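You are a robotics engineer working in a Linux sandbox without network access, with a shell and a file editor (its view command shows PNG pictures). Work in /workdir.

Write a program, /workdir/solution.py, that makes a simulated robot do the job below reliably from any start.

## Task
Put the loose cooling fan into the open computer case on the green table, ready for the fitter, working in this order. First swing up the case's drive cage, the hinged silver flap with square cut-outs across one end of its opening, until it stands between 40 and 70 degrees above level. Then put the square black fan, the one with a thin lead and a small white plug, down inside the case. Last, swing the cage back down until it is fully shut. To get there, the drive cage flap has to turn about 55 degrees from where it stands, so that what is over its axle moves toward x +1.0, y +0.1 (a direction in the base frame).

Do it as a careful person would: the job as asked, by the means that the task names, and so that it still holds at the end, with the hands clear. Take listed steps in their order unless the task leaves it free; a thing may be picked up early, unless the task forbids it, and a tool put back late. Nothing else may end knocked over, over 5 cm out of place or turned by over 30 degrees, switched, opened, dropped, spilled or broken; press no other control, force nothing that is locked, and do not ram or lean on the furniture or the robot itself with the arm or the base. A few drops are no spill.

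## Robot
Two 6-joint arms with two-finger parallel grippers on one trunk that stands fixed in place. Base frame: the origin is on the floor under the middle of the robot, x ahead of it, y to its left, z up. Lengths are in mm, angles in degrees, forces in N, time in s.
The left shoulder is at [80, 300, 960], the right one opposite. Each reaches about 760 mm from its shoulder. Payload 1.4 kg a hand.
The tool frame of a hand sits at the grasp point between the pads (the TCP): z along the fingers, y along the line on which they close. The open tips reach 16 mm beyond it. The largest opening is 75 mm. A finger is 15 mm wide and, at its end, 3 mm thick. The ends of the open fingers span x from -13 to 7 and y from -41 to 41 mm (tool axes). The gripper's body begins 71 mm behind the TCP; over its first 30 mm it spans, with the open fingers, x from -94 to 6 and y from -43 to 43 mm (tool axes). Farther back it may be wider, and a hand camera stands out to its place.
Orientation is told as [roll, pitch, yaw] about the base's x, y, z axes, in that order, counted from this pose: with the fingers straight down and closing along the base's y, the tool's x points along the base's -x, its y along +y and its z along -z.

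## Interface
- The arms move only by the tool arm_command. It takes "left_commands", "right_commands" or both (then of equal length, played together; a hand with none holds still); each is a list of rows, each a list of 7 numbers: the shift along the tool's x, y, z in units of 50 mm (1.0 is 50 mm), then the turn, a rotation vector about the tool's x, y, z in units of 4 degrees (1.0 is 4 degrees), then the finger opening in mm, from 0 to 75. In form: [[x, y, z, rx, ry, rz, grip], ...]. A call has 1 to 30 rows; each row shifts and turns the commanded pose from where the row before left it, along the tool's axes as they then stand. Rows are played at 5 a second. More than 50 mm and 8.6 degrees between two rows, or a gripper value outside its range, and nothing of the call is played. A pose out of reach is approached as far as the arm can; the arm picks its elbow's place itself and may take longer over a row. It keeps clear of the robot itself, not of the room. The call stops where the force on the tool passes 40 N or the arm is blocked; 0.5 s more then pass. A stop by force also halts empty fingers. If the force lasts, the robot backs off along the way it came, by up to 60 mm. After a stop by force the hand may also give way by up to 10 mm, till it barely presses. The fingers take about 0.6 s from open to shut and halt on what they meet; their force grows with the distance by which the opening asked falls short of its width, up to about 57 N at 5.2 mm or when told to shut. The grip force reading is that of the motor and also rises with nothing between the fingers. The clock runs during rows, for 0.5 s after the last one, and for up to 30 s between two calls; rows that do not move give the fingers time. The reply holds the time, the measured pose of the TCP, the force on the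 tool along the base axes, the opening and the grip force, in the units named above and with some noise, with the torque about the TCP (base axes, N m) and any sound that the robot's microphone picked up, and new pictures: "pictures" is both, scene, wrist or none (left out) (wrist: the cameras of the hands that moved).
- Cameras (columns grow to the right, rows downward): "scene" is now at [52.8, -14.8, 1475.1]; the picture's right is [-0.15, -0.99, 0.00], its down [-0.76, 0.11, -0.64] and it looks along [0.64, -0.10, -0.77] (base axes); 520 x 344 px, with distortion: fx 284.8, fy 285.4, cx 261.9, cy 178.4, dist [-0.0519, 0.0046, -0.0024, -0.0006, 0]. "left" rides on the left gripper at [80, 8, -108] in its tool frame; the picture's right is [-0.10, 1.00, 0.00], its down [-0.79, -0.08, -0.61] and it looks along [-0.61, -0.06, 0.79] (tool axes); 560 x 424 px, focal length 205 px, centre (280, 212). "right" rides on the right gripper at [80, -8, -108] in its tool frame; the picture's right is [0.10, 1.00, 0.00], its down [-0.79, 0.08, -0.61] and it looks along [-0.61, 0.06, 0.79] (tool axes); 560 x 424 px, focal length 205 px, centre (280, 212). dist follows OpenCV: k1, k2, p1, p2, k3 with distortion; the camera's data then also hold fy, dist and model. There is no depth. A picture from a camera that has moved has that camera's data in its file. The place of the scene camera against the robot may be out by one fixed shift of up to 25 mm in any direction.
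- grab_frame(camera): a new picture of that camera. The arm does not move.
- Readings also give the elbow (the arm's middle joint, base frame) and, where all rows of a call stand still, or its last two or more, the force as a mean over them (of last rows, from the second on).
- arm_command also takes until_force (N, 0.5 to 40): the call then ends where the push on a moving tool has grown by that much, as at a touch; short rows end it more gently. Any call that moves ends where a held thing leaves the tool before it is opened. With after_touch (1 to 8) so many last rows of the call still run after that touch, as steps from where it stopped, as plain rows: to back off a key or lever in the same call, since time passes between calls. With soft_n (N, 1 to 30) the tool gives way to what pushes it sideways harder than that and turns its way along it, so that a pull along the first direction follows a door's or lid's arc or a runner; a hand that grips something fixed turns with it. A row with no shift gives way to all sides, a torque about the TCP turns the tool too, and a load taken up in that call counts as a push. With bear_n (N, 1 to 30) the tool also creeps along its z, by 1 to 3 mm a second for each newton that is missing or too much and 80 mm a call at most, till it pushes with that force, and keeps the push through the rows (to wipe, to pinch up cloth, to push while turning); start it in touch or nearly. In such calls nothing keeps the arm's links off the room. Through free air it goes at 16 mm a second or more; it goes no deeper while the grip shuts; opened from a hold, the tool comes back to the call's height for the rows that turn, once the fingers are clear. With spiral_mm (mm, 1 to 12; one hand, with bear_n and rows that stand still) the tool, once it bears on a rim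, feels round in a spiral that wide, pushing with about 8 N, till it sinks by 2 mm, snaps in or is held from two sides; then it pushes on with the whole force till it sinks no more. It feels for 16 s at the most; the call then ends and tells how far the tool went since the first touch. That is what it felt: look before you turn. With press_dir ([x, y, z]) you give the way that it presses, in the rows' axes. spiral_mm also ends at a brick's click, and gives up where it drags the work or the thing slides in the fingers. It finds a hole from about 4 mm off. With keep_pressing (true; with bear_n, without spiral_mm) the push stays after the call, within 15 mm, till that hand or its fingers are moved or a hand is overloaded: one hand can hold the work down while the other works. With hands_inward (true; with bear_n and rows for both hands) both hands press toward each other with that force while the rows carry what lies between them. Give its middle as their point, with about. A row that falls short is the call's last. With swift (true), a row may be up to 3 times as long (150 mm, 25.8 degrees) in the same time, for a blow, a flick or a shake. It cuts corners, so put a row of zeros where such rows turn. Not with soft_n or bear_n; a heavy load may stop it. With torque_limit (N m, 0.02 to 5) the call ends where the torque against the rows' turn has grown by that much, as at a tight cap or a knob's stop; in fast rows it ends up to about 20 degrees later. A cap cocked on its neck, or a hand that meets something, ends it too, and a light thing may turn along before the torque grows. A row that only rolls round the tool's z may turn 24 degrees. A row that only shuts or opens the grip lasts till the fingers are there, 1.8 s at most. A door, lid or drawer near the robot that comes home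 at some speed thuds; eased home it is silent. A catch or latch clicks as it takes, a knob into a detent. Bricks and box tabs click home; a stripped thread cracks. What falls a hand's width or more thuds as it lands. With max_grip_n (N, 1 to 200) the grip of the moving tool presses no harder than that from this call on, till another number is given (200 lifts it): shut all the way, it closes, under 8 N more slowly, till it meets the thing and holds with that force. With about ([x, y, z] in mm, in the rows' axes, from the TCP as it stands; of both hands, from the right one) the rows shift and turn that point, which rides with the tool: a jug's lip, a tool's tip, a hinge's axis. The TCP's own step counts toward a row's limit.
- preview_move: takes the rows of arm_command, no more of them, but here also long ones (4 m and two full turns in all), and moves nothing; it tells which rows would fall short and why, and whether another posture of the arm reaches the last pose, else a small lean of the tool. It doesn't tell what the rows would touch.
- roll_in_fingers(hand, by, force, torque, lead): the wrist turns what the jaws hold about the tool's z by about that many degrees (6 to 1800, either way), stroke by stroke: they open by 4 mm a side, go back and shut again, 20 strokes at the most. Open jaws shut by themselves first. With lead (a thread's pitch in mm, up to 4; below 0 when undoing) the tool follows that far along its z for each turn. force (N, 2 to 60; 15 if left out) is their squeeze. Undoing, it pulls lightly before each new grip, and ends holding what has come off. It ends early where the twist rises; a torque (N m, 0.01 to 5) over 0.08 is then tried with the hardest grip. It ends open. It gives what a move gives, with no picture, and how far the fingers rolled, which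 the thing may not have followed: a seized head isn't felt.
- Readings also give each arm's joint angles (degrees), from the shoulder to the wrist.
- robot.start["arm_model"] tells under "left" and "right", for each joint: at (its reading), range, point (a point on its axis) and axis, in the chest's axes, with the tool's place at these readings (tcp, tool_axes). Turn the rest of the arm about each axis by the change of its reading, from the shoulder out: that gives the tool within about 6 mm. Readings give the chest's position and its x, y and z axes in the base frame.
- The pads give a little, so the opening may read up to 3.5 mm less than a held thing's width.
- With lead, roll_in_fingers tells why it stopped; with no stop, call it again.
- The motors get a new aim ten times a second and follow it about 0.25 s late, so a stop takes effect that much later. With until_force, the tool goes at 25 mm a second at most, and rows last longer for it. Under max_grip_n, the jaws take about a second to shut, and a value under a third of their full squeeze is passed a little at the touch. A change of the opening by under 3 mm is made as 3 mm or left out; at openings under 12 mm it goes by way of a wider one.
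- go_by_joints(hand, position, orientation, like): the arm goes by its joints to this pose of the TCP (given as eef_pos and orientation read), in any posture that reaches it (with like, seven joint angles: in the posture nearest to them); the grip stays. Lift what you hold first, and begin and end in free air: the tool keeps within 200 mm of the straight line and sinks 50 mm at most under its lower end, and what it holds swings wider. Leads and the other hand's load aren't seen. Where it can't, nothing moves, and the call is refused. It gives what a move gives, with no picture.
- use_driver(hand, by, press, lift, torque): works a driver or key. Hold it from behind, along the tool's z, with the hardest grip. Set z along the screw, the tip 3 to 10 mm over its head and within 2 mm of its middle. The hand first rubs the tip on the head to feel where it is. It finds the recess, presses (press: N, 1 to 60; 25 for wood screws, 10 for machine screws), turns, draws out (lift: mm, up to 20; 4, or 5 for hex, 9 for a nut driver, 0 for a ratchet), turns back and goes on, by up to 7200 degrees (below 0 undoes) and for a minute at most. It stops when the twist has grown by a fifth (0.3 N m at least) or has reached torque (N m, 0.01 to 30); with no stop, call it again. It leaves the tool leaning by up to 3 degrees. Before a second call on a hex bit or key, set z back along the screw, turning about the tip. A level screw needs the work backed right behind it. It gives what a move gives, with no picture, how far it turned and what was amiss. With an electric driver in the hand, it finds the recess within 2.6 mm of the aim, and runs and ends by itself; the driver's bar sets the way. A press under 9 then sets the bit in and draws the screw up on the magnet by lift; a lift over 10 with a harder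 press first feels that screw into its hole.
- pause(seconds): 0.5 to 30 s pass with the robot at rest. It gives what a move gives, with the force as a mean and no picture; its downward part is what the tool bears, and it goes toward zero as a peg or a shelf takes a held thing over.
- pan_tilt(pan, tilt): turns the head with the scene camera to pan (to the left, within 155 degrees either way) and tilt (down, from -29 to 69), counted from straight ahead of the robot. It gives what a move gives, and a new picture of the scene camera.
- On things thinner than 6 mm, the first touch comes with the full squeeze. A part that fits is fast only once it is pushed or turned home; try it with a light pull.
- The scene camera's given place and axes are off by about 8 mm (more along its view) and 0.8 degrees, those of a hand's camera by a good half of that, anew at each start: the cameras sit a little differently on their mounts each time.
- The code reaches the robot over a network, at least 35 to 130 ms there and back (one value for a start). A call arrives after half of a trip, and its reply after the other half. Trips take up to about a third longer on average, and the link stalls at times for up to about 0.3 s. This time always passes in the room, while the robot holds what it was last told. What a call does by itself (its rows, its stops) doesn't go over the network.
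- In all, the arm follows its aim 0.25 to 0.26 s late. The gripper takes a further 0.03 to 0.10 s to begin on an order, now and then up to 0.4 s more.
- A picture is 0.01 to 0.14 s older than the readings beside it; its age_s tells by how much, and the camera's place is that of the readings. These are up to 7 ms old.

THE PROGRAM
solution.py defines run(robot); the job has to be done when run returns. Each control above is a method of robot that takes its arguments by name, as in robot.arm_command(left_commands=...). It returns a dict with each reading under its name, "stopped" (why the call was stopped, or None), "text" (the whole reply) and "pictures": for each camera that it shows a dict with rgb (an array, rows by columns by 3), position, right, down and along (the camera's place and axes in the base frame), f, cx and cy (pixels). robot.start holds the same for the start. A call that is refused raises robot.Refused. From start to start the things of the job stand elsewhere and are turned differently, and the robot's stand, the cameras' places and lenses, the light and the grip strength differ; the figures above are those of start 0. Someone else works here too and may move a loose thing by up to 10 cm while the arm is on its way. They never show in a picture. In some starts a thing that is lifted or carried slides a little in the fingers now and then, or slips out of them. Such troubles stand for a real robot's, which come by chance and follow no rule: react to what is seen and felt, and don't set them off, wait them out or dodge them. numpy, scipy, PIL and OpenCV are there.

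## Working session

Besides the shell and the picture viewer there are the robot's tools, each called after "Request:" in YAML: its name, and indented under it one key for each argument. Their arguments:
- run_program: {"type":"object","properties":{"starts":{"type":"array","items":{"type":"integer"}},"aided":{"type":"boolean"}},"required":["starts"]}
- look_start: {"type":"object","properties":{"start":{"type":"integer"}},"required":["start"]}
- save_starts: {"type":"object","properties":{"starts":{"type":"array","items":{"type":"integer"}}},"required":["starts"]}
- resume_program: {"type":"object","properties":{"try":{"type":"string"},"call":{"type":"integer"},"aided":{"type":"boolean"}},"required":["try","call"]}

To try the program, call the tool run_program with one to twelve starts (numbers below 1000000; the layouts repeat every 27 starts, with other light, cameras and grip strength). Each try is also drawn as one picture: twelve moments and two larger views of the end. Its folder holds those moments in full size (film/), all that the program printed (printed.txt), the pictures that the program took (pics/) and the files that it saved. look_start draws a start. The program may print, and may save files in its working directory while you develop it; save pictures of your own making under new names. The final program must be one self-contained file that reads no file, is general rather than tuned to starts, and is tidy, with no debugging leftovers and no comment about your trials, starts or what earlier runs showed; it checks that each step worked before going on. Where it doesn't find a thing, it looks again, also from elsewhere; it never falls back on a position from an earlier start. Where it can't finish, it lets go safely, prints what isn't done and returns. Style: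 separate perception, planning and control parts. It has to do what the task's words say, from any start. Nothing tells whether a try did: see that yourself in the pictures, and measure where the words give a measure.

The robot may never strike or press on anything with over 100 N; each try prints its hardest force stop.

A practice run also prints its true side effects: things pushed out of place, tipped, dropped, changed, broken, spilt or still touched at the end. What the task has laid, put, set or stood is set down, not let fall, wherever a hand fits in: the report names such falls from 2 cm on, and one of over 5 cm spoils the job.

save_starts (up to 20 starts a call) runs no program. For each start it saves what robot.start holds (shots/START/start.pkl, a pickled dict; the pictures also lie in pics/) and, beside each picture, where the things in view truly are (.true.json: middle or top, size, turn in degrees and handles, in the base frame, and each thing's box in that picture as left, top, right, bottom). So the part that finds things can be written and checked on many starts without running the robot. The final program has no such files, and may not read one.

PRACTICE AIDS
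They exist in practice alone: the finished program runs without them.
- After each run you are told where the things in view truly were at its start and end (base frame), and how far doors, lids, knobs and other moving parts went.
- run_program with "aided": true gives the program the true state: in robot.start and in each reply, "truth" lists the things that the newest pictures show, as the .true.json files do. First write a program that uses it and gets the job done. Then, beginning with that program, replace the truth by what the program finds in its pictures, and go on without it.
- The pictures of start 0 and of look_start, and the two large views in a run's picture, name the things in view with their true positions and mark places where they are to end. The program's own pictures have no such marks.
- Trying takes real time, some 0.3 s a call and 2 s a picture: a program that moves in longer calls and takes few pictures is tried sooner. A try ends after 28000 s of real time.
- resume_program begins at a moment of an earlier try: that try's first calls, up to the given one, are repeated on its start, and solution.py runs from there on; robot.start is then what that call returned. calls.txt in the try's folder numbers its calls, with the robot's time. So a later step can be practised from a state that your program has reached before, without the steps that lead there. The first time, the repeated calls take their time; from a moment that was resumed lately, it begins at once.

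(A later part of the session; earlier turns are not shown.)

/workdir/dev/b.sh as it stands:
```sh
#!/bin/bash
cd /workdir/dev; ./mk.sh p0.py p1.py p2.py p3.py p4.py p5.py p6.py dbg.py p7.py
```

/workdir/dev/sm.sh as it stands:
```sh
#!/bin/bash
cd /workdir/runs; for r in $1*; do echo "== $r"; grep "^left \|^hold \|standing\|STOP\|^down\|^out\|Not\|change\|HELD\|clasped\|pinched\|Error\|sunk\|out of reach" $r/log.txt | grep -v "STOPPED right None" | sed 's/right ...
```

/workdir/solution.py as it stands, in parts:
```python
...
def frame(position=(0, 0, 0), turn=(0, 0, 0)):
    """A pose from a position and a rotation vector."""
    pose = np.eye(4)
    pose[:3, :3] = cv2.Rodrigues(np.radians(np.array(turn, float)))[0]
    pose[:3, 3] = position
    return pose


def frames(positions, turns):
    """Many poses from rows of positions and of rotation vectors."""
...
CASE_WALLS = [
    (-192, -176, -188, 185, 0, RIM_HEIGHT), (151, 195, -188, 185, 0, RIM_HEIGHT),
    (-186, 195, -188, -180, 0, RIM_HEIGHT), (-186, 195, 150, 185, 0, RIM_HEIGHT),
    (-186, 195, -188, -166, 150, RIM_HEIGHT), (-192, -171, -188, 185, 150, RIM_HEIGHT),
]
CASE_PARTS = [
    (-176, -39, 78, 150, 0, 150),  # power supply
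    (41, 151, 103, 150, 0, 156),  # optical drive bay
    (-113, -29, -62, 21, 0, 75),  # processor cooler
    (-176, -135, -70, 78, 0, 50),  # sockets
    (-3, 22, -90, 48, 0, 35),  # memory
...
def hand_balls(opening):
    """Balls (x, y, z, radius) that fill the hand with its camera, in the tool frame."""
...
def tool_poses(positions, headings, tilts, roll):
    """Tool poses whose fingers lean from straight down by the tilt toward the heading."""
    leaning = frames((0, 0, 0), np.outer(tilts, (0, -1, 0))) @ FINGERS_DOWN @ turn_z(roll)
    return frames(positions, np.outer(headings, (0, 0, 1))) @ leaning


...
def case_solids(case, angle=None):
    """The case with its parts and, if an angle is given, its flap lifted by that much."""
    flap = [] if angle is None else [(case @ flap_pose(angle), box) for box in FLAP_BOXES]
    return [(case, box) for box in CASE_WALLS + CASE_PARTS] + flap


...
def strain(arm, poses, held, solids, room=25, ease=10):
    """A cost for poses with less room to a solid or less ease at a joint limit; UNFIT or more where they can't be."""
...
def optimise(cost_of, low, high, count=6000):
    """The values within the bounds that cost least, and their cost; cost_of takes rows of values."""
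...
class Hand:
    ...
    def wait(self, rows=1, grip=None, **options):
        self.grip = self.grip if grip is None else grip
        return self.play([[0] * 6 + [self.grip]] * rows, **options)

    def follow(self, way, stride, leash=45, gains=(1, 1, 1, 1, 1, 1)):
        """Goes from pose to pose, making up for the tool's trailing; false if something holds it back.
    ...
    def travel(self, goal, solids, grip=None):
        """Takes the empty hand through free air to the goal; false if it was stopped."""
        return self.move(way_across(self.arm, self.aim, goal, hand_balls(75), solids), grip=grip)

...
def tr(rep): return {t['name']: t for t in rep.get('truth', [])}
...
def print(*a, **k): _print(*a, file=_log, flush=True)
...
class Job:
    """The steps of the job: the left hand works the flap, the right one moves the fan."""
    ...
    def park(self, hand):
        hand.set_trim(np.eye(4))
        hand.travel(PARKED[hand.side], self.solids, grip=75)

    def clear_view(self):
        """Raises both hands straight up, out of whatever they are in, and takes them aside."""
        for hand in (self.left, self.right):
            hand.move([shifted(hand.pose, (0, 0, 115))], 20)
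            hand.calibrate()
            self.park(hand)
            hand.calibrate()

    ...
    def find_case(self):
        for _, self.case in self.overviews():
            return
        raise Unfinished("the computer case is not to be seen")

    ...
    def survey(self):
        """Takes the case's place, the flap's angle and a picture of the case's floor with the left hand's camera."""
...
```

```bash
cd /workdir/dev; ./sm.sh 054 120 | grep -v "sunk\|^out\|^hold"
```

```text
== 054_start109
standing 32 180 180 35 roll 90 0 foot 0 0.1 [ 20. -20. -12.] [-15.  60.  89. -59.  68.  90.] [79.]
pinched 1.4 [-3.5  3.4  1.4] [ -7.8  -6.  -21.6]
clasped 24.6 [-3.4  1.2  0.4][-0.  -0.6 -0.2]
down 0 -10 fan [-116. -105.   53.] t90
left True 0.0 [-1.  -0.3 31.2]
change 0.9
== 054_start110
standing 21 90 180 35 roll 90 0 foot 270 0.0 [  0. -20. -12.] [  4.  65.  77. -52.  66.  90.] [62.]
pinched 1.1 [-7.4  1.7  0.7] [ -8.8  -3.9 -17.1]
clasped 24.6 [-1.1  1.2  1.2][-0.2 -0.3 -0. ]
   carry 211.0 [-98. -98.  76.] err [ 9.  6. 17.] lag 36 w 24.4 HELD
down 0 5 fan [-98. -98.  76.] t89
left True 0.0 [-2.1 -3.6 30.2]
change 0.86
== 054_start111
standing 74 270 0 25 roll 0 0 foot 270 0.0 [  0. -60. -12.] [ 3. 52. 50. 54. -1.  2.] [51.]
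pinched 3.6 [ 3.   0.2 -1. ] [-12.1  -0.4 -18.9]
left False 61.6 [ 1.5  0.1 45.8]
standing 54 270 0 25 roll 90 0 foot 90 0.1 [   0. -100.   24.] [ 16.  56.  97. -63. -50. -90.] [50.]
pinched 1.2 [ 7.   0.  -1.4] [-13.9   0.2 -14.2]
clasped 24.0 [1.8 0.7 0.5][ 0.1  0.2 -0. ]
down 0 -14 fan [ -95. -105.   53.] t90
left True 0.0 [-0.9  0.5 40.9]
change 0.84
== 054_start112
standing 59 270 0 45 roll 90 0 foot 90 0.0 [ -20. -100.   12.] [ 22.  54. 102. -66. -41. -90.] [62.]
pinched 1.3 [ 6.1 -2.7 -0.4] [-10.7  -1.6 -17.7]
  TEXT 121.9  row 2 (row 2: joint 4 at its end (1 is at the shoulder); short by 5.0 mm and 1.0 degrees)
  TEXT 121.9  row 2 (row 2: joint 4 at its end (1 is at the shoulder); short by 5.0 mm and 1.0 degrees)
clasped 24.3 [-0.4 -0.2  2. ][0.1 0.1 0.3]
down 0 -13 fan [-105. -104.   50.] t90
left True 0.0 [ 0.6 -0.6 28.8]
change 0.78
== 054_start113
standing 30 90 180 45 roll 90 0 foot 270 0.1 [-60.  20.   0.] [-16.  63.  80. -53.  63.  90.] [54.]
pinched 1.2 [-4.5  0.6 -0.1] [ -8.6  -2.6 -19.7]
STOPPED right stopped in row 7 (right hand): the held thing left the tool; the commanded pose is now the measured one [0
left False 61.5 [ 0.1  0.5 42.2]
standing 33 90 180 45 roll 90 0 foot 270 0.1 [-40.  20.   0.] [-15.  64.  76. -51.  63.  90.] [58.]
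pinched 1.2 [-4.9  0.7 -0.3] [ -9.8  -4.1 -21.1]
clasped 24.6 [-3.4  1.3  0.5][-0.2 -0.5  0.1]
   carry 278.4 [-102. -101.   62.] err [ 9.  3. 22.] lag 48 w 24.3 HELD
down 0 -3 fan [-102. -101.   62.] t90
left True 0.0 [-0.9  0.2 33.9]
change 0.89
== 054_start114
standing 34 90 180 45 roll 90 0 foot 270 0.0 [  0. -60. -12.] [  7.  64.  75. -49.  57.  90.] [59.]
pinched 1.2 [-5.3  0.2 -0.3] [ -7.3  -2.4 -16.7]
clasped 24.6 [-0.8  0.4  0.1][-0.1 -0.   0.1]
down 0 -10 fan [ -99. -117.   54.] t93
left True 0.0 [ 0.6 -0.1 27.6]
change 0.95
== 054_start115
standing 75 270 0 45 roll 90 0 foot 90 0.0 [  80. -100.   24.] [ 15.  58.  99. -66. -22. -90.] [84.]
pinched 1.5 [ 6.2 -1.5  1. ] [-14.5  -3.7 -22.5]
clasped 24.3 [-0.5  0.3  2.5][ 0.2 -0.2 -0.1]
   carry 213.6 [-97. -99.  60.] err [11.  5. 22.] lag 38 w 24.3 HELD
down 0 -3 fan [-97. -99.  60.] t89
left True 0.0 [-0.4 -0.3 40.1]
change 0.94
== 054_start116
  TEXT 24.7 left hand out of reach, approached as far as the arm can: row 2 (row 2: the arm is stretched; short by 28.0 
  TEXT 24.7 left hand out of reach, approached as far as the arm can: row 2 (row 2: the arm is stretched; short by 28.0 
STOPPED left None [-3.8, 1.9, -1.8]
standing 74 270 0 25 roll 0 0 foot 270 0.0 [  0. -60.   0.] [ -3.  44.  63.  48.   5. -11.] [57.]
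pinched 1.3 [5.6 0.4 1.5] [ -8.2  -3.5 -19. ]
left False 61.8 [ 0.5 -0.2 37.1]
standing 35 90 180 15 roll 90 0 foot 270 0.0 [ 20.   0. -24.] [-21.  62.  84. -55.  74.  90.] [52.]
pinched 1.3 [-5.7  2.4  0.6] [-13.6   0.7 -23.9]
clasped 24.0 [ 2.2  0.6 -1.3][0.5 0.1 0.1]
down 0 -9 fan [-106. -102.   57.] t89
left True 0.0 [-2.6 -1.1 32.4]
change 0.9
== 054_start117
standing 55 270 0 35 roll 90 0 foot 90 0.0 [ -40. -100.    0.] [ 12.  57.  98. -65. -67. -90.] [75.]
pinched 1.2 [ 8.7  1.3 -0.3] [-12.9  -1.3 -16.8]
clasped 24.2 [1.3 0.3 1.7][ 0.3  0.2 -0.4]
   carry 215.1 [-105. -105.   63.] err [ 6.  0. 23.] lag 47 w 24.0 HELD
down 0 -2 fan [-105. -104.   63.] t90
left True 0.0 [-1.1  0.  40. ]
change 0.84
```

```bash
cd /workdir/dev; sed -n '4,34p' ../runs/054_start116/log.txt | cut -c1-200; cat > z3.py <<'EOF'
def run(robot):
    job = Job(robot); job.clear_view(); job.find_case(); job.survey(); h = job.left
    solids = [(job.case, b) for b in CASE_WALLS + CASE_PARTS[:2]] + case_solids(job.case, 0)[-2:]
    def pose(a, z, v): return job.case @ tool_poses((-71 + 27 * np.cos(np.radians(a)), -20.7 + 27 * np.sin(np.radians(a)), z), v[:, 0], v[:, 1], 0) @ frames((0, 0, 0), np.outer(v[:, 2], (0, 0, 1))) @ frame((0, 0, -16))
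    v, c = optimise(lambda v: sum(strain(h.arm, pose(a, z, v), hand_balls(0), solids) for a in (-60, 60) for z in (65, 150)), (-60, 0, -100), (60, 60, 100), 2000); print(v, c); v = v[None]
    h.travel(pose(-60, 230, v)[0], job.solids, grip=0)
    h.follow([pose(-60, z, v)[0] for z in (180, 130, 100, 85)], 12)
    for z in (78, 72, 66, 60):
        h.follow([pose(a, z, v)[0] for a in range(-60, 61, 20)], 6); h.follow([pose(a, 90, v)[0] for a in (60, 0, -60)], 8); h.wait(pictures='both')
        now = tr(h.reply).get('processor fan rotor', {}).get('now'); print(z, now)
        if now is not None and 45 < abs(now) < 315: break
    h.follow([pose(-60, z, v)[0] for z in (130, 180, 230)], 12); job.park(h)
EOF
./b.sh; cat z3.py >> ../solution.py
```

```text
scene 1 0.75 [734.6  47.3 790.2][-0.8 -1.   0.8]
  TEXT 24.7 left hand out of reach, approached as far as the arm can: row 2 (row 2: the arm is stretched; short by 28.0 mm and 5.0 degrees)
  TEXT 24.7 left hand out of reach, approached as far as the arm can: row 2 (row 2: the arm is stretched; short by 28.0 mm and 5.0 degrees)
STOPPED left None [-3.8, 1.9, -1.8]
anchored 25.5 [ 0.4  2.6 -2.1][-0.4  0.  -0.1]
  case fit 2 0.87 221
     trim [ 0.3  1.3 -0.5] [681.   34.9 779. ][-0.   0.   0.8]
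flap 0.0 0.93 true None
  case fit 3 0.87 235
     trim [ 0.8  0.5 -0.8] [680.3  35.4 782.8][0.  0.  0.8]
   drive -16.9 [ 0.8 -5.9  3.9][ 0.6 -0.   0.6]
   drive -18.2 [ 0.9  4.8 -3.2][-0.3 -0.2  0.2]
   drive -17.8 [ 1.4 13.5 -8. ][-1.3 -0.1  0.2]
   drive -11.1 [ 0.1 10.7 -6. ][-0.9 -0.   0.3]
   drive -8.6 [ 0.5 15.3 -8.3][-1.3 -0.   0. ]
   drive -3.8 [ 0.8 15.9 -8.2][-1.6 -0.   0. ]
   drive -3.7 [  0.3  24.1 -13. ][-2.6 -0.1 -0. ]
   drive -2.7 [ -0.1  31.1 -16.3][-3.9  0.  -0.1]
   drive -0.1 [ -0.   37.1 -15.7][-5.2  0.1 -0.2]
   drive -0.1 [ -0.3  46.9 -18.7][-7.3  0.1 -0.4]
   drive 2.2 [ -0.9  52.5 -19.5][-8.1 -0.3 -0.5]
   drive 7.8 [  0.   51.7 -18.3][-8.  -0.3 -0.6]
   drive 14.9 [ -0.1  48.2 -16.7][-7.2 -0.3 -0.3]
   drive 20.1 [  0.8  48.  -16. ][-7.  -0.3 -0.6]
   drive 22.7 [  2.   52.  -16.6][-7.6 -0.2 -0.7]
   drive 23.7 [  1.4  58.9 -18. ][-8.8 -0.3 -0.9]
   drive 26.6 [  1.1  62.7 -18.4][-9.4 -0.4 -0.9]
   drive 32.6 [  0.9  61.1 -16.8][-8.8 -0.4 -1. ]
   drive 37.9 [  1.4  59.7 -14.2][-8.8 -0.4 -1.1]
   drive 51.7 [ 1.9 35.2 -4.9][-5.5 -0.2 -0.4]
   drive 64.2 [2.2 1.  1.1][-0.5 -0.2  0.2]
```

Request:
run_program:
  starts: [6]
  aided: true

```text
start 6: the program ran to its end; ended at 56 s after 31 calls; force stops 0; side effects: none; picture: runs/055_start6/film.png
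truly, at the start (base frame, mm): drive cage flap middle [637.0, 272.0, 932.0], turned to -0.0 degrees (shut 0.0, open 95.0); case fan middle [579.0, 2.0, 794.0], turned 121.0 degrees; computer case middle [550.0, 303.0, 860.0], turned -97.0 degrees; processor fan rotor middle [477.0, 291.0, 844.0], turned to -0.0 degrees (shut 0.0, open 360.0); card slot cover middle [365.0, 216.0, 841.0], turned -97.0 degrees; power supply fan rotor middle [400.0, 444.0, 883.0], turned to 0.0 degrees (shut 0.0, open 360.0); low-profile memory module middle [550.0, 283.0, 805.0], turned -97.0 degrees; fan plug middle [470.0, -104.0, 782.0], turned 180.0 degrees; dust brush middle [677.0, -210.0, 786.0], turned -180.0 degrees; graphics card middle [692.0, -342.0, 787.0], turned -180.0 degrees; fan lead middle [554.0, -45.0, 782.0]; kitchen scale middle [530.0, 620.0, 789.0], turned -90.0 degrees; fan rotor middle [579.0, 2.0, 796.0], turned to 0.0 degrees (shut 0.0, open 360.0); top grey drawer cabinet drawer middle [528.0, -230.0, 537.0], slid to 0.0 (shut 0.0, open 315.0); pass stamp middle [680.0, -30.0, 815.0], turned -100.0 degrees; top blue drawer cabinet drawer middle [528.0, 110.0, 537.0], slid to 0.0 (shut 0.0, open 315.0)
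truly, at the end (base frame, mm): drive cage flap middle [637.0, 272.0, 932.0], turned to -0.0 degrees (shut 0.0, open 95.0); case fan middle [579.0, 2.0, 794.0], turned 121.0 degrees; computer case middle [550.0, 303.0, 860.0], turned -97.0 degrees; card slot cover middle [365.0, 216.0, 841.0], turned -97.0 degrees; processor fan rotor middle [477.0, 291.0, 844.0], turned to 55.2 degrees (shut 0.0, open 360.0); kitchen scale middle [530.0, 620.0, 789.0], turned -90.0 degrees; low-profile memory module middle [550.0, 283.0, 805.0], turned -97.0 degrees; graphics card middle [692.0, -342.0, 787.0], turned -180.0 degrees; fan plug middle [470.0, -104.0, 782.0], turned 180.0 degrees; dust brush middle [677.0, -210.0, 786.0], turned -180.0 degrees
truly, parts that move: drive cage flap turns from 0 (shut) to 95 (open) degrees: -0 at the start, -0 to -0 on the way, -0 at the end; processor fan rotor turns from 0 (shut) to 360 (open) degrees: -0 at the start, -0 to 55.2 on the way, 55.2 at the end; power supply fan rotor turns from 0 (shut) to 360 (open) degrees: 0 at the start, 0 to 0 on the way, 0 at the end; fan rotor turns from 0 (shut) to 360 (open) degrees: 0 at the start, 0 to 0 on the way, 0 at the end; top grey drawer cabinet drawer slides from 0 (shut) to 315 (open) mm: 0 at the start, 0 to 0 on the way, 0 at the end; top blue drawer cabinet drawer slides from 0 (shut) to 315 (open) mm: 0 at the start, 0 to 0 on the way, 0 at the end
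```

```bash
cd /workdir; ls; ls dev; cat dev/fin.py; python3 dev/fin.py; wc solution.py
```

```text
dev
pics
runs
shots
solution.py
start0
a.png
avg.py
b.png
b.sh
ba.pkl
ba.py
base.py
casefit.py
dbg.py
dv.py
e1.py
e10.py
e11.py
e12.py
e13.py
e14.py
e15.py
e16.py
e17.py
e18.py
e19.py
e2.py
e20.py
e21.py
e22.py
e23.py
e24.py
e25.py
e26.py
e27.py
e28.py
e29.py
e3.py
e30.py
e31.py
e32.py
e33.py
e34.py
e35.py
e36.py
e37.py
e38.py
e39.py
e4.py
e40.py
e41.py
e42.py
e43.py
e44.py
e45.py
e46.py
e47.py
e48.py
e49.py
e5.py
e50.py
e6.py
e7.py
e8.py
e9.py
fanfit.py
fanviews.pkl
fin.py
fing.py
fingba.py
geo.py
hand.py
holds.pkl
jt.sh
kin.py
lib.py
log.txt
m0.png
m1.png
m2.png
mc.py
mk.sh
mock.py
mockpatch.py
mont.py
old
old2
old3
old4
old5
p0.py
p1.py
p2.py
p3.py
p4.py
p5.py
p6.py
p7.py
plot.py
pnp1.py
poses.pkl
ref.pkl
show.py
sm.sh
sweep.py
t1.py
t10.py
t11.py
t12.py
t2.py
t3.py
t4.py
t5.py
t6.py
t7.py
t8.py
t9.py
tab.py
x1.py
x2.py
x3.py
x4.py
x5.py
x6.py
x7.py
x8.py
y0.py
y1.py
y2.py
y3.py
y4.py
z0.py
z1.py
z2.py
z3.py
zoom.py
import re
parts=[open(f'/workdir/dev/p{i}.py').read() for i in range(8)]
parts=['\n'.join(l for l in p.split('\n') if 'if DEBUG' not in l).strip('\n') for p in parts]
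s='\n\n\n'.join(parts)+'\n'
open('/workdir/solution.py','w').write(s)
assert 'DEBUG' not in s
for i,l in enumerate(s.split('\n'),1):
    if len(l)>120: print('long',i,len(l))
names=set(re.findall(r'^\s*(?:def|class) (\w+)',s,re.M))|set(re.findall(r'^([A-Z_]+)\b.*=',s,re.M))
for n in sorted(names):
    if len(re.findall(r'\b'+n+r'\b',s))<2: print('unused',n)
print(len(s.split('\n')),'lines')
unused __add__
1543 lines
 1542  8876 71093 solution.py
```

```bash
cd /workdir; sed -n 1,520p solution.py
```

```text
"""Put the loose fan into the open computer case: lift the drive cage, set the fan down, shut the cage.

Lengths are in mm and angles in degrees. Poses are 4 x 4 matrices, in the base frame unless named otherwise.
"""
import contextlib
import itertools
from dataclasses import dataclass

import cv2
import numpy as np
from scipy import ndimage
from scipy.spatial.transform import Rotation


# ----------------------------------------------------------------------------------------------
# Geometry
# ----------------------------------------------------------------------------------------------

def frame(position=(0, 0, 0), turn=(0, 0, 0)):
    """A pose from a position and a rotation vector."""
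    pose = np.eye(4)
    pose[:3, :3] = cv2.Rodrigues(np.radians(np.array(turn, float)))[0]
    pose[:3, 3] = position
    return pose


def frames(positions, turns):
    """Many poses from rows of positions and of rotation vectors."""
    positions, turns = np.broadcast_arrays(np.asarray(positions, float), np.asarray(turns, float))
    poses = np.tile(np.eye(4), (len(positions), 1, 1))
    poses[:, :3, :3] = Rotation.from_rotvec(np.radians(turns)).as_matrix()
    poses[:, :3, 3] = positions
    return poses


def lattice(*axes):
    """All combinations of the values, one to a row."""
    return np.array(list(itertools.product(*axes)), float)


def turn_x(angle):
    return frame(turn=(angle, 0, 0))


def turn_y(angle):
    return frame(turn=(0, angle, 0))


def turn_z(angle):
    return frame(turn=(0, 0, angle))


def inverse(pose):
    back = np.eye(4)
    back[:3, :3] = pose[:3, :3].T
    back[:3, 3] = -pose[:3, :3].T @ pose[:3, 3]
    return back


def carry(pose, points):
    """Points of the pose's own frame, told in its parent frame."""
    return np.asarray(points, float) @ pose[:3, :3].T + pose[:3, 3]


def shifted(pose, shift):
    return frame(shift) @ pose


def rotation_vector(pose):
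    return np.degrees(Rotation.from_matrix(pose[:3, :3]).as_rotvec())


def gap(first, second):
    """Distance and angle between two poses."""
    step = inverse(first) @ second
    return np.linalg.norm(step[:3, 3]), np.linalg.norm(rotation_vector(step))


def blend(first, second, share):
    step = inverse(first) @ second
    return first @ frame(step[:3, 3] * share, rotation_vector(step) * share)


def yaw_of(pose):
    return np.degrees(np.arctan2(pose[1, 0] - pose[0, 1], pose[0, 0] + pose[1, 1]))


def upright(pose):
    """The pose with its lean taken out."""
    return frame(pose[:3, 3], (0, 0, yaw_of(pose)))


def unit(vectors):
    vectors = np.asarray(vectors, float)
    return vectors / np.maximum(np.linalg.norm(vectors, axis=-1, keepdims=True), 1e-9)


def box_corners(box):
    """The corners of a box given as (x0, x1, y0, y1, z0, z1)."""
    return lattice(box[0:2], box[2:4], box[4:6])


FINGERS_DOWN = turn_y(180)


# ----------------------------------------------------------------------------------------------
# Shapes of the things and of the hand
# ----------------------------------------------------------------------------------------------

def circle(x, y, z, radius, sides):
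    angles = np.linspace(0, 2 * np.pi, sides + 1)
    return [(x + radius * np.cos(a), y + radius * np.sin(a), z) for a in angles]


def rectangle(x0, x1, y0, y1, z):
    return [(x0, y0, z), (x1, y0, z), (x1, y1, z), (x0, y1, z), (x0, y0, z)]


TABLE_HEIGHT = 780

# The case's frame lies on the table under its middle, with x toward the flap's hinge.
RIM_HEIGHT = 160
CASE_BOX = (-190, 195, -188, 185, 0, RIM_HEIGHT)
HINGE = frame((151, 0, 157))
CASE_LINES = [
    ([(-172, -163, 158), (-172, 77, 158)], 1),
    ([(-185.8, 170, 158), (-185.8, -178, 158)], 1),
    ([(20, -166.5, 158), (-166, -166.5, 158)], 1),
    ([(-180, -188, 158.6), (180, -188, 158.6)], 0),
    ([(-180, 185, 158.6), (180, 185, 158.6)], 0),
    ([(-38, 150.3, 157.3), (40, 150.3, 157.3)], 1),
    ([(-160, 78.5, 149.2), (-39.3, 78.5, 149.2), (-39.3, 148, 149.2)], 1),
    ([(41.4, 148, 154.7), (41.4, 108, 154.7)], 1),
    (circle(-71, -20.7, 71, 16.6, 24), 1),
    (circle(-71, -20.7, 71, 8.4, 12), 1),
    (circle(-71, -20.7, 72, 38.4, 32), -1),
]
FLAP_LINES = [
    ([(24.3, 90, 153.4), (24.3, -160, 153.4)], 1),
    (rectangle(110.1, 145.5, 33.5, 69, 154.8), -1),
    (rectangle(106.8, 145.5, -33.9, 4, 154.8), -1),
    (rectangle(67.7, 145.5, -101.3, -65.1, 154.8), -1),
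    (rectangle(67.7, 145.5, -160.9, -131, 154.8), -1),
]
RAISED_FLAP_LINES = [
    ([(22.6, 90, 158.7), (22.6, -160, 158.7)], -1),
    ([(22, -35, 147.7), (22, -160, 147.7)], 1),
    ([(26, -21, 128), (120, -21, 128)], 0),
]
CASE_WALLS = [
    (-192, -176, -188, 185, 0, RIM_HEIGHT), (151, 195, -188, 185, 0, RIM_HEIGHT),
    (-186, 195, -188, -180, 0, RIM_HEIGHT), (-186, 195, 150, 185, 0, RIM_HEIGHT),
    (-186, 195, -188, -166, 150, RIM_HEIGHT), (-192, -171, -188, 185, 150, RIM_HEIGHT),
]
CASE_PARTS = [
    (-176, -39, 78, 150, 0, 150),  # power supply
    (41, 151, 103, 150, 0, 156),  # optical drive bay
    (-113, -29, -62, 21, 0, 75),  # processor cooler
    (-176, -135, -70, 78, 0, 50),  # sockets
    (-3, 22, -90, 48, 0, 35),  # memory
]
BOARD_HEIGHT = 22
FLAP_BOXES = [(22, 151, -163, 95, 147, 158), (22, 151, -32, 90, 124, 158)]

# The fan's frame lies under the middle of its lower face.
FAN_BOX = (-40, 40, -40, 40, 0, 25)
FAN_MIDDLE = np.array([0, 0, 12.5])
FAN_RINGS = [(circle(0, 0, 25, 38, 32), -1), (circle(0, 0, 23.5, 15.6, 16), 0)]
FAN_BALLS = np.array([(x, y, z, 6) for x in (-35, 0, 35) for y in (-35, 0, 35) for z in (6, 19)], float)
LEAD_ROOT = (-34, -40, 2)
LEAD_HANG = 260  # from the fan's middle to its hanging plug

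FINGERTIP = np.array([(6, 0, 16), (-7, 0, 16)], float)


def flap_pose(angle):
    """Where the flap's shape lies in the case's frame when it is lifted by the angle."""
    return HINGE @ turn_y(angle) @ inverse(HINGE)


def on_edge(angle):
    """The fan's pose over a point of the table when it is rolled up about its x from lying (0) to standing (90)."""
    height = FAN_BOX[3] * np.sin(np.radians(angle)) + FAN_MIDDLE[2] * np.cos(np.radians(angle))
    return frame((0, 0, height), (-angle, 0, 0)) @ frame(-FAN_MIDDLE)


STANDING = on_edge(90)
TURNED_OVER = inverse(STANDING) @ turn_z(180) @ STANDING


def on_table(place):
    """The level pose on the table under a place."""
    return frame((place[0], place[1], TABLE_HEIGHT))


def is_standing(fan):
    return abs(fan[2, 2]) < 0.5


def fan_lines(eye):
    """The fan's edges that show from a place given in its frame."""
    lines = list(FAN_RINGS)
    for side in map(turn_z, range(0, 360, 90)):
        top, foot = (carry(side, [(40, -36, z), (40, 36, z)]) for z in (25, 0))
        facing = eye @ side[:3, 0]
        lines += [(top, -1 if facing < 20 else 0)] + [(foot, -1)] * int(facing > 60)
    return lines


def finger_lines(opening):
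    """The fingers' outline as a hand's camera sees it, in the tool frame."""
    edges = [[(6, 3, 13), (6, 6.7, -9)], [(6, 7.9, -14), (6, 21.3, -46)],
             [(-8, -0.3, 12), (-42, 1.7, -25)], [(5, 0.8, 15.8), (5, 2.4, 15.8)]]
    return [([(x, side * (opening / 2 + y), z) for x, y, z in edge], 0) for side in (1, -1) for edge in edges]


def hand_hulls(opening):
    """Convex parts of the hand that cover its camera's picture, in the tool frame."""
    finger = [(6, 0, 16), (6, 3, 16), (-8, 0, 16), (6, 25, -60), (6, 0, -60), (-70, 0, -60), (-70, 25, -60)]
    fingers = [[(x, side * (opening / 2 + y), z) for x, y, z in finger] for side in (1, -1)]
    return fingers + [box_corners((-90, 7, -45 - opening / 4, 45 + opening / 4, -140, -56))]


def hand_balls(opening):
    """Balls (x, y, z, radius) that fill the hand with its camera, in the tool frame."""
    finger = [(3, 1.5, 13, 3), (-4, 1.5, 13, 3), (1, 3, 0, 5), (-13, 3, -2, 5), (-1, 5, -18, 7), (-28, 5, -20, 7),
              (-4, 10, -40, 11), (-30, 10, -42, 11), (-56, 10, -43, 11),
              (-6, 12, -60, 13), (-42, 12, -60, 13), (-84, 12, -59, 14)]
    fingers = [(x, side * (opening / 2 + y), z, radius) for side in (1, -1) for x, y, z, radius in finger]
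    rails = [(x, y, -76, 14) for x in (-7, -46, -85) for y in (-34, 0, 34)]
    body = [(-44, 0, z, 34) for z in (-105, -135, -166)]
    camera = [(15, 0, -122, 14), (45, 0, -122, 14), (84, 0, -120, 25)]
    return np.array(fingers + rails + body + camera)


# ----------------------------------------------------------------------------------------------
# Perception
# ----------------------------------------------------------------------------------------------


class Wire:
    """Points on a thing's edges, each with the edge's direction and the side that is brighter."""

    def __init__(self, points, tangents, signs):
        self.points, self.tangents, self.signs = points, tangents, signs

    @classmethod
    def from_lines(cls, lines, spacing):
        """Each line is (corners, sign); sign 1: brighter to the left of its run, -1: right, 0: either."""
        points, tangents, signs = [], [], []
        for corners, sign in lines:
            corners = np.array(corners, float)
            for start, end in zip(corners, corners[1:]):
                count = max(1, round(np.linalg.norm(end - start) / spacing))
                points += [start + (end - start) * (i + 0.5) / count for i in range(count)]
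                tangents += [unit(end - start)] * count
                signs += [sign] * count
        return cls(np.array(points), np.array(tangents), np.array(signs, float))

    def moved(self, pose):
        return Wire(carry(pose, self.points), self.tangents @ pose[:3, :3].T, self.signs)

    def part(self, chosen):
        return Wire(self.points[chosen], self.tangents[chosen], self.signs[chosen])

    def __add__(self, other):
        return Wire(np.vstack([self.points, other.points]), np.vstack([self.tangents, other.tangents]),
                    np.concatenate([self.signs, other.signs]))


class View:
    """One picture with its camera and the pixels that nothing known covers."""

    def __init__(self, picture, pose=None):
        self.rgb = np.ascontiguousarray(picture["rgb"])
        self.pose = self.stated_pose(picture) if pose is None else pose
        self.focal = np.array([picture["f"], picture.get("fy", picture["f"])])
        self.centre = np.array([picture["cx"], picture["cy"]]) - 0.5
        self.lens = np.array(picture.get("dist", np.zeros(5)), float)
        grey = self.rgb.astype(np.float32).mean(axis=2)
        self.tone = cv2.GaussianBlur(np.log(grey + 0.25 * grey.mean()), (0, 0), 0.7)
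        self.free = np.zeros(grey.shape, np.uint8)
        self.free[3:-3, 3:-3] = 1

    @staticmethod
    def stated_pose(picture):
        pose = frame(picture["position"])
        axes = np.array([picture["right"], picture["down"], picture["along"]]).T
        pose[:3, :3] = Rotation.from_matrix(axes).as_matrix()
        return pose

    def pixels(self, local):
        """Where points given in the camera's frame show."""
        depth = np.maximum(local[..., 2], 1.0)
        a, b = local[..., 0] / depth, local[..., 1] / depth
        k1, k2, p1, p2, k3 = self.lens
        r2 = np.minimum(a * a + b * b, 2.5)
        radial = 1 + r2 * (k1 + r2 * (k2 + r2 * k3))
        column = a * radial + 2 * p1 * a * b + p2 * (r2 + 2 * a * a)
        row = b * radial + 2 * p2 * a * b + p1 * (r2 + 2 * b * b)
        return np.clip(np.stack([column, row], -1) * self.focal + self.centre, -9000, 9000)

    def project(self, points):
        return self.pixels(carry(inverse(self.pose), points))

    def cover(self, points, margin=3):
        """Marks the convex outline of these points as covered."""
        hull = cv2.convexHull(np.round(self.project(points)).astype(np.int32))
        cv2.fillConvexPoly(self.free, hull, 0)
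        cv2.polylines(self.free, [hull], True, 0, 2 * margin + 1)

    @staticmethod
    def sample(image, pixels, method=cv2.INTER_LINEAR):
        grid = pixels.reshape(len(pixels), -1, 2).astype(np.float32)
        return cv2.remap(image, grid, None, method).reshape(pixels.shape[:-1] + image.shape[2:])

    def colours(self, pixels):
        """Red, green and blue at the pixels."""
        return np.moveaxis(self.sample(cv2.blur(self.rgb, (3, 3)).astype(np.float32), pixels), -1, 0)

    def shows(self, pixels):
        return self.sample(self.free, pixels, cv2.INTER_NEAREST) > 0

    def outline(self, wire, poses):
        """Pixels of the wire's points at one or many poses, and normals toward the left of each run."""
        local = inverse(self.pose) @ poses
        axes = np.swapaxes(local[..., :3, :3], -1, -2)
        points = wire.points @ axes + local[..., None, :3, 3]
        pixels = self.pixels(points)
        along = unit(self.pixels(points + wire.tangents @ axes) - pixels)
        return pixels, np.stack([along[..., 1], -along[..., 0]], -1)


@dataclass
class Fit:
    pose: np.ndarray
    hits: float
    shown: int

    @property
    def share(self):
        return self.hits / max(self.shown, 1)

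    @property
    def merit(self):
        return self.hits - 0.4 * self.shown


def contrast_scores(view, wire, poses, blur):
    """For each pose, how well the picture steps in brightness across the wire's edges."""
    tone = cv2.GaussianBlur(view.tone, (0, 0), blur)
    scores = []
    for batch in np.array_split(poses, len(poses) // 1000 + 1):
        pixels, normals = view.outline(wire, batch)
        left, right = pixels + 1.2 * blur * normals, pixels - 1.2 * blur * normals
        step = np.tanh((view.sample(tone, left) - view.sample(tone, right)) / 0.4)
        step = np.where(wire.signs == 0, 0.5 * np.abs(step), wire.signs * step)
        scores.append((step * (view.shows(left) & view.shows(right))).sum(axis=1))
    return np.concatenate(scores)


def find_edges(view, wire, pose, reach):
    """Seeks the picture's edge across each wire point: normals, offsets, strengths and what shows."""
    pixels, normals = view.outline(wire, pose)
    offsets = np.arange(-reach - 1, reach + 1.1, 0.5)
    line = pixels[:, None] + offsets[:, None] * normals[:, None]
    along = normals[:, None, ::-1] * (1, -1)
    profile = sum(view.sample(view.tone, line + side * along) for side in (-1, 0, 1)) / 3
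    slope = profile[:, 2:] - profile[:, :-2]
    slope = np.where(wire.signs[:, None] == 0, np.abs(slope), wire.signs[:, None] * slope)
    before, middle, after = slope[:, :-2], slope[:, 1:-1], slope[:, 2:]
    offsets = offsets[2:-2]
    peak = (middle >= before) & (middle > after) & (middle > 0.02) & view.shows(line[:, 2:-2])
    merit = peak * np.tanh(middle / 0.2) * np.exp(-(offsets / reach) ** 2)
    best = np.arange(len(pixels)), merit.argmax(axis=1)
    bend = np.minimum(before[best] - 2 * middle[best] + after[best], -1e-6)
    found = offsets[best[1]] + np.clip(0.25 * (before[best] - after[best]) / bend, -0.25, 0.25)
    shown = view.shows(pixels)
    return normals, found, shown * peak[best] * np.tanh(middle[best] / 0.08), shown


def refine(view, wire, pose, prior, reaches=(8, 6, 4, 3, 2, 2)):
    """Draws the wire onto the picture's edges, held loosely to the prior."""
    for reach in reaches:
        normals, found, strength, _ = find_edges(view, wire, pose, reach)
        state = prior.state_of(pose)
        pixels = view.project(carry(pose, wire.points))
        nudged = [view.project(carry(prior.pose_at(state + step), wire.points)) for step in np.eye(6) * 0.01]
        rates = np.stack([((moved - pixels) * normals).sum(axis=1) for moved in nudged], axis=1) / 0.01
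        change = np.zeros(6)
        for _ in range(4):
            weight = 0.5 * strength / (1 + ((found - rates @ change) / (0.4 * reach)) ** 2) ** 2
            weighted = rates.T * weight / (0.4 * reach) ** 2
            change = np.linalg.solve(weighted @ rates + np.eye(6), weighted @ found - state)
        pose = prior.pose_at(state + change)
    return judge(view, wire, pose)


def judge(view, wire, pose):
    _, found, strength, shown = find_edges(view, wire, pose, 2)
    return Fit(pose, float((strength * np.exp(-(found / 1.2) ** 2)).sum()), int(shown.sum()))


class Prior:
    """Where a thing is expected, and by how much it may be shifted and turned about a pivot frame."""

    def __init__(self, pose, pivot, shift, turn):
        self.pivot, self.rest = pivot, inverse(pivot) @ pose
        self.spread = np.concatenate([np.broadcast_to(shift, 3), np.broadcast_to(turn, 3)]).astype(float)

    def pose_at(self, state):
        step = state * self.spread
        return self.pivot @ frame(step[:3], step[3:]) @ self.rest

    def poses_at(self, states):
        steps = states * self.spread
        return self.pivot @ frames(steps[:, :3], steps[:, 3:]) @ self.rest

    def state_of(self, pose):
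        step = inverse(self.pivot) @ pose @ inverse(self.rest)
        return np.concatenate([step[:3, 3], rotation_vector(step)]) / self.spread


def distinct(outlines, scores, apart, count):
    """The best-scoring outlines that lie at least so many pixels from each better one."""
    left, chosen = np.argsort(-scores), []
    while len(left) and len(chosen) < count:
        chosen.append(left[0])
        left = left[np.abs(outlines[left] - outlines[left[0]]).mean(axis=1) > apart]
    return chosen


def search(view, wire, prior, blurs=(6, 4, 2.5), count=4000, kept=16):
    """The best fit within the prior: many poses are scored, the good ones varied, the best refined."""
    chance = np.random.default_rng(0)
    sparse = wire.part(slice(None, None, max(1, len(wire.points) // 150)))
    pixels, normals = view.outline(sparse, prior.pose_at(np.zeros(6)))
    marks = view.shows(pixels)
    if marks.sum() < 10:
        return Fit(prior.pose_at(np.zeros(6)), 0, 0)
    states, spread = np.zeros((1, 6)), 1.0
    for blur in blurs:
        varied = np.repeat(states, count // len(states), axis=0)
        states = np.vstack([states, varied + spread * chance.normal(size=varied.shape)])
        poses = prior.poses_at(states)
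        scores = contrast_scores(view, sparse, poses, blur) - 0.15 * (states ** 2).sum(axis=1)
        offsets = (view.outline(sparse.part(marks), poses)[0] * normals[marks]).sum(axis=2)
        states = states[distinct(offsets, scores, 0.5 * blur, 3 * kept)]
        spread *= 0.4
    fits = [refine(view, wire, prior.pose_at(state), prior) for state in states[:kept]]
    best = max(fits, key=lambda fit: fit.merit)
    return refine(view, wire, best.pose, prior, (3, 2, 2))


GOOD_FIT = 0.6


def flap_wire(angle, spacing):
    """The edges that show of the flap when it is lifted by the angle, in the case's frame."""
    return Wire.from_lines(FLAP_LINES if angle < 20 else RAISED_FLAP_LINES, spacing).moved(flap_pose(angle))


def case_wire(angle, spacing):
    """The case's edges, and the flap's if its angle is known."""
    wire = Wire.from_lines(CASE_LINES, spacing)
    return wire if angle is None else wire + flap_wire(angle, spacing)


def spot_case(view, angle):
    """Seeks the case all over the table."""
    grid = lattice(range(330, 950, 14), range(-600, 601, 14), [TABLE_HEIGHT], [0], [0], range(-36, 37, 6))
    poses = frames(grid[:, :3], grid[:, 3:])
    scores = contrast_scores(view, case_wire(angle, 30), poses, 2.5)
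    fits = []
    for _ in range(3):
        pose = poses[scores.argmax()]
        prior = Prior(pose, pose @ frame((0, 0, RIM_HEIGHT)), (12, 12, 15), (1, 1, 3))
        fits.append(search(view, case_wire(angle, 8), prior, blurs=(2.5, 1.5), count=2000, kept=6))
        scores[np.linalg.norm(poses[:, :3, 3] - pose[:3, 3], axis=1) < 30] = -np.inf
    return max(fits, key=lambda fit: fit.merit)


def fit_case(view, case, angle, shift):
    """Fits the case in a hand camera's view; the camera may be off by about this shift and a few degrees."""
    return search(view, case_wire(angle, 6), Prior(case, frame(view.pose[:3, 3]), shift, 3), count=6000, kept=20)


def measure_flap(view, case):
    """The flap's angle and the share of its edges that the view bears out."""
    fits = {angle: judge(view, flap_wire(angle, 5), case) for angle in np.arange(-1, 96, 0.5)}
    angle = max(fits, key=lambda angle: fits[angle].merit)
    return max(angle, 0), fits[angle].share


class TableMap:
    """The green table and what is on it at about this height, cell by cell, as if seen from above."""
    CELL = 4

    def __init__(self, view, height):
        rows, columns = np.arange(200, 950, self.CELL), np.arange(-850, 550, self.CELL)
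        self.grid = np.stack(np.meshgrid(rows, columns, indexing="ij"), -1)
        points = np.dstack([self.grid, np.full(self.grid.shape[:2], height + 5)])
        pixels = view.project(points)
        self.shown = view.shows(pixels) & (carry(inverse(view.pose), points)[..., 2] > 20)
        red, green, blue = view.colours(pixels)
        greenish = self.shown & (green > 1.15 * red + 3) & (np.abs(blue - green) < 0.25 * green)
        light = np.percentile(green[greenish], 70) if greenish.sum() > 200 else 0
        self.view, self.dark_level = view, 0.65 * light
        self.table = greenish & (green > 0.5 * light)
        self.dark = self.shown & ~self.table & (np.maximum(red, blue) < self.dark_level)
        self.white = self.shown & (red > 1.25 * ndimage.median_filter(red, 9)) & (green > 0.9 * light)

    def is_black(self, fan):
        """Whether nearly all that shows within the fan's outline is dark."""
        pixels = self.view.project(carry(fan, lattice(range(-38, 39, 4), range(-38, 39, 4), (0, 25))))
        red, _, blue = self.view.colours(pixels)
        dark, shown = np.maximum(red, blue) < self.dark_level, self.view.shows(pixels)
        return (dark & shown).sum() > 0.8 * shown.sum()

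    def dark_spots(self, centre, reach):
```

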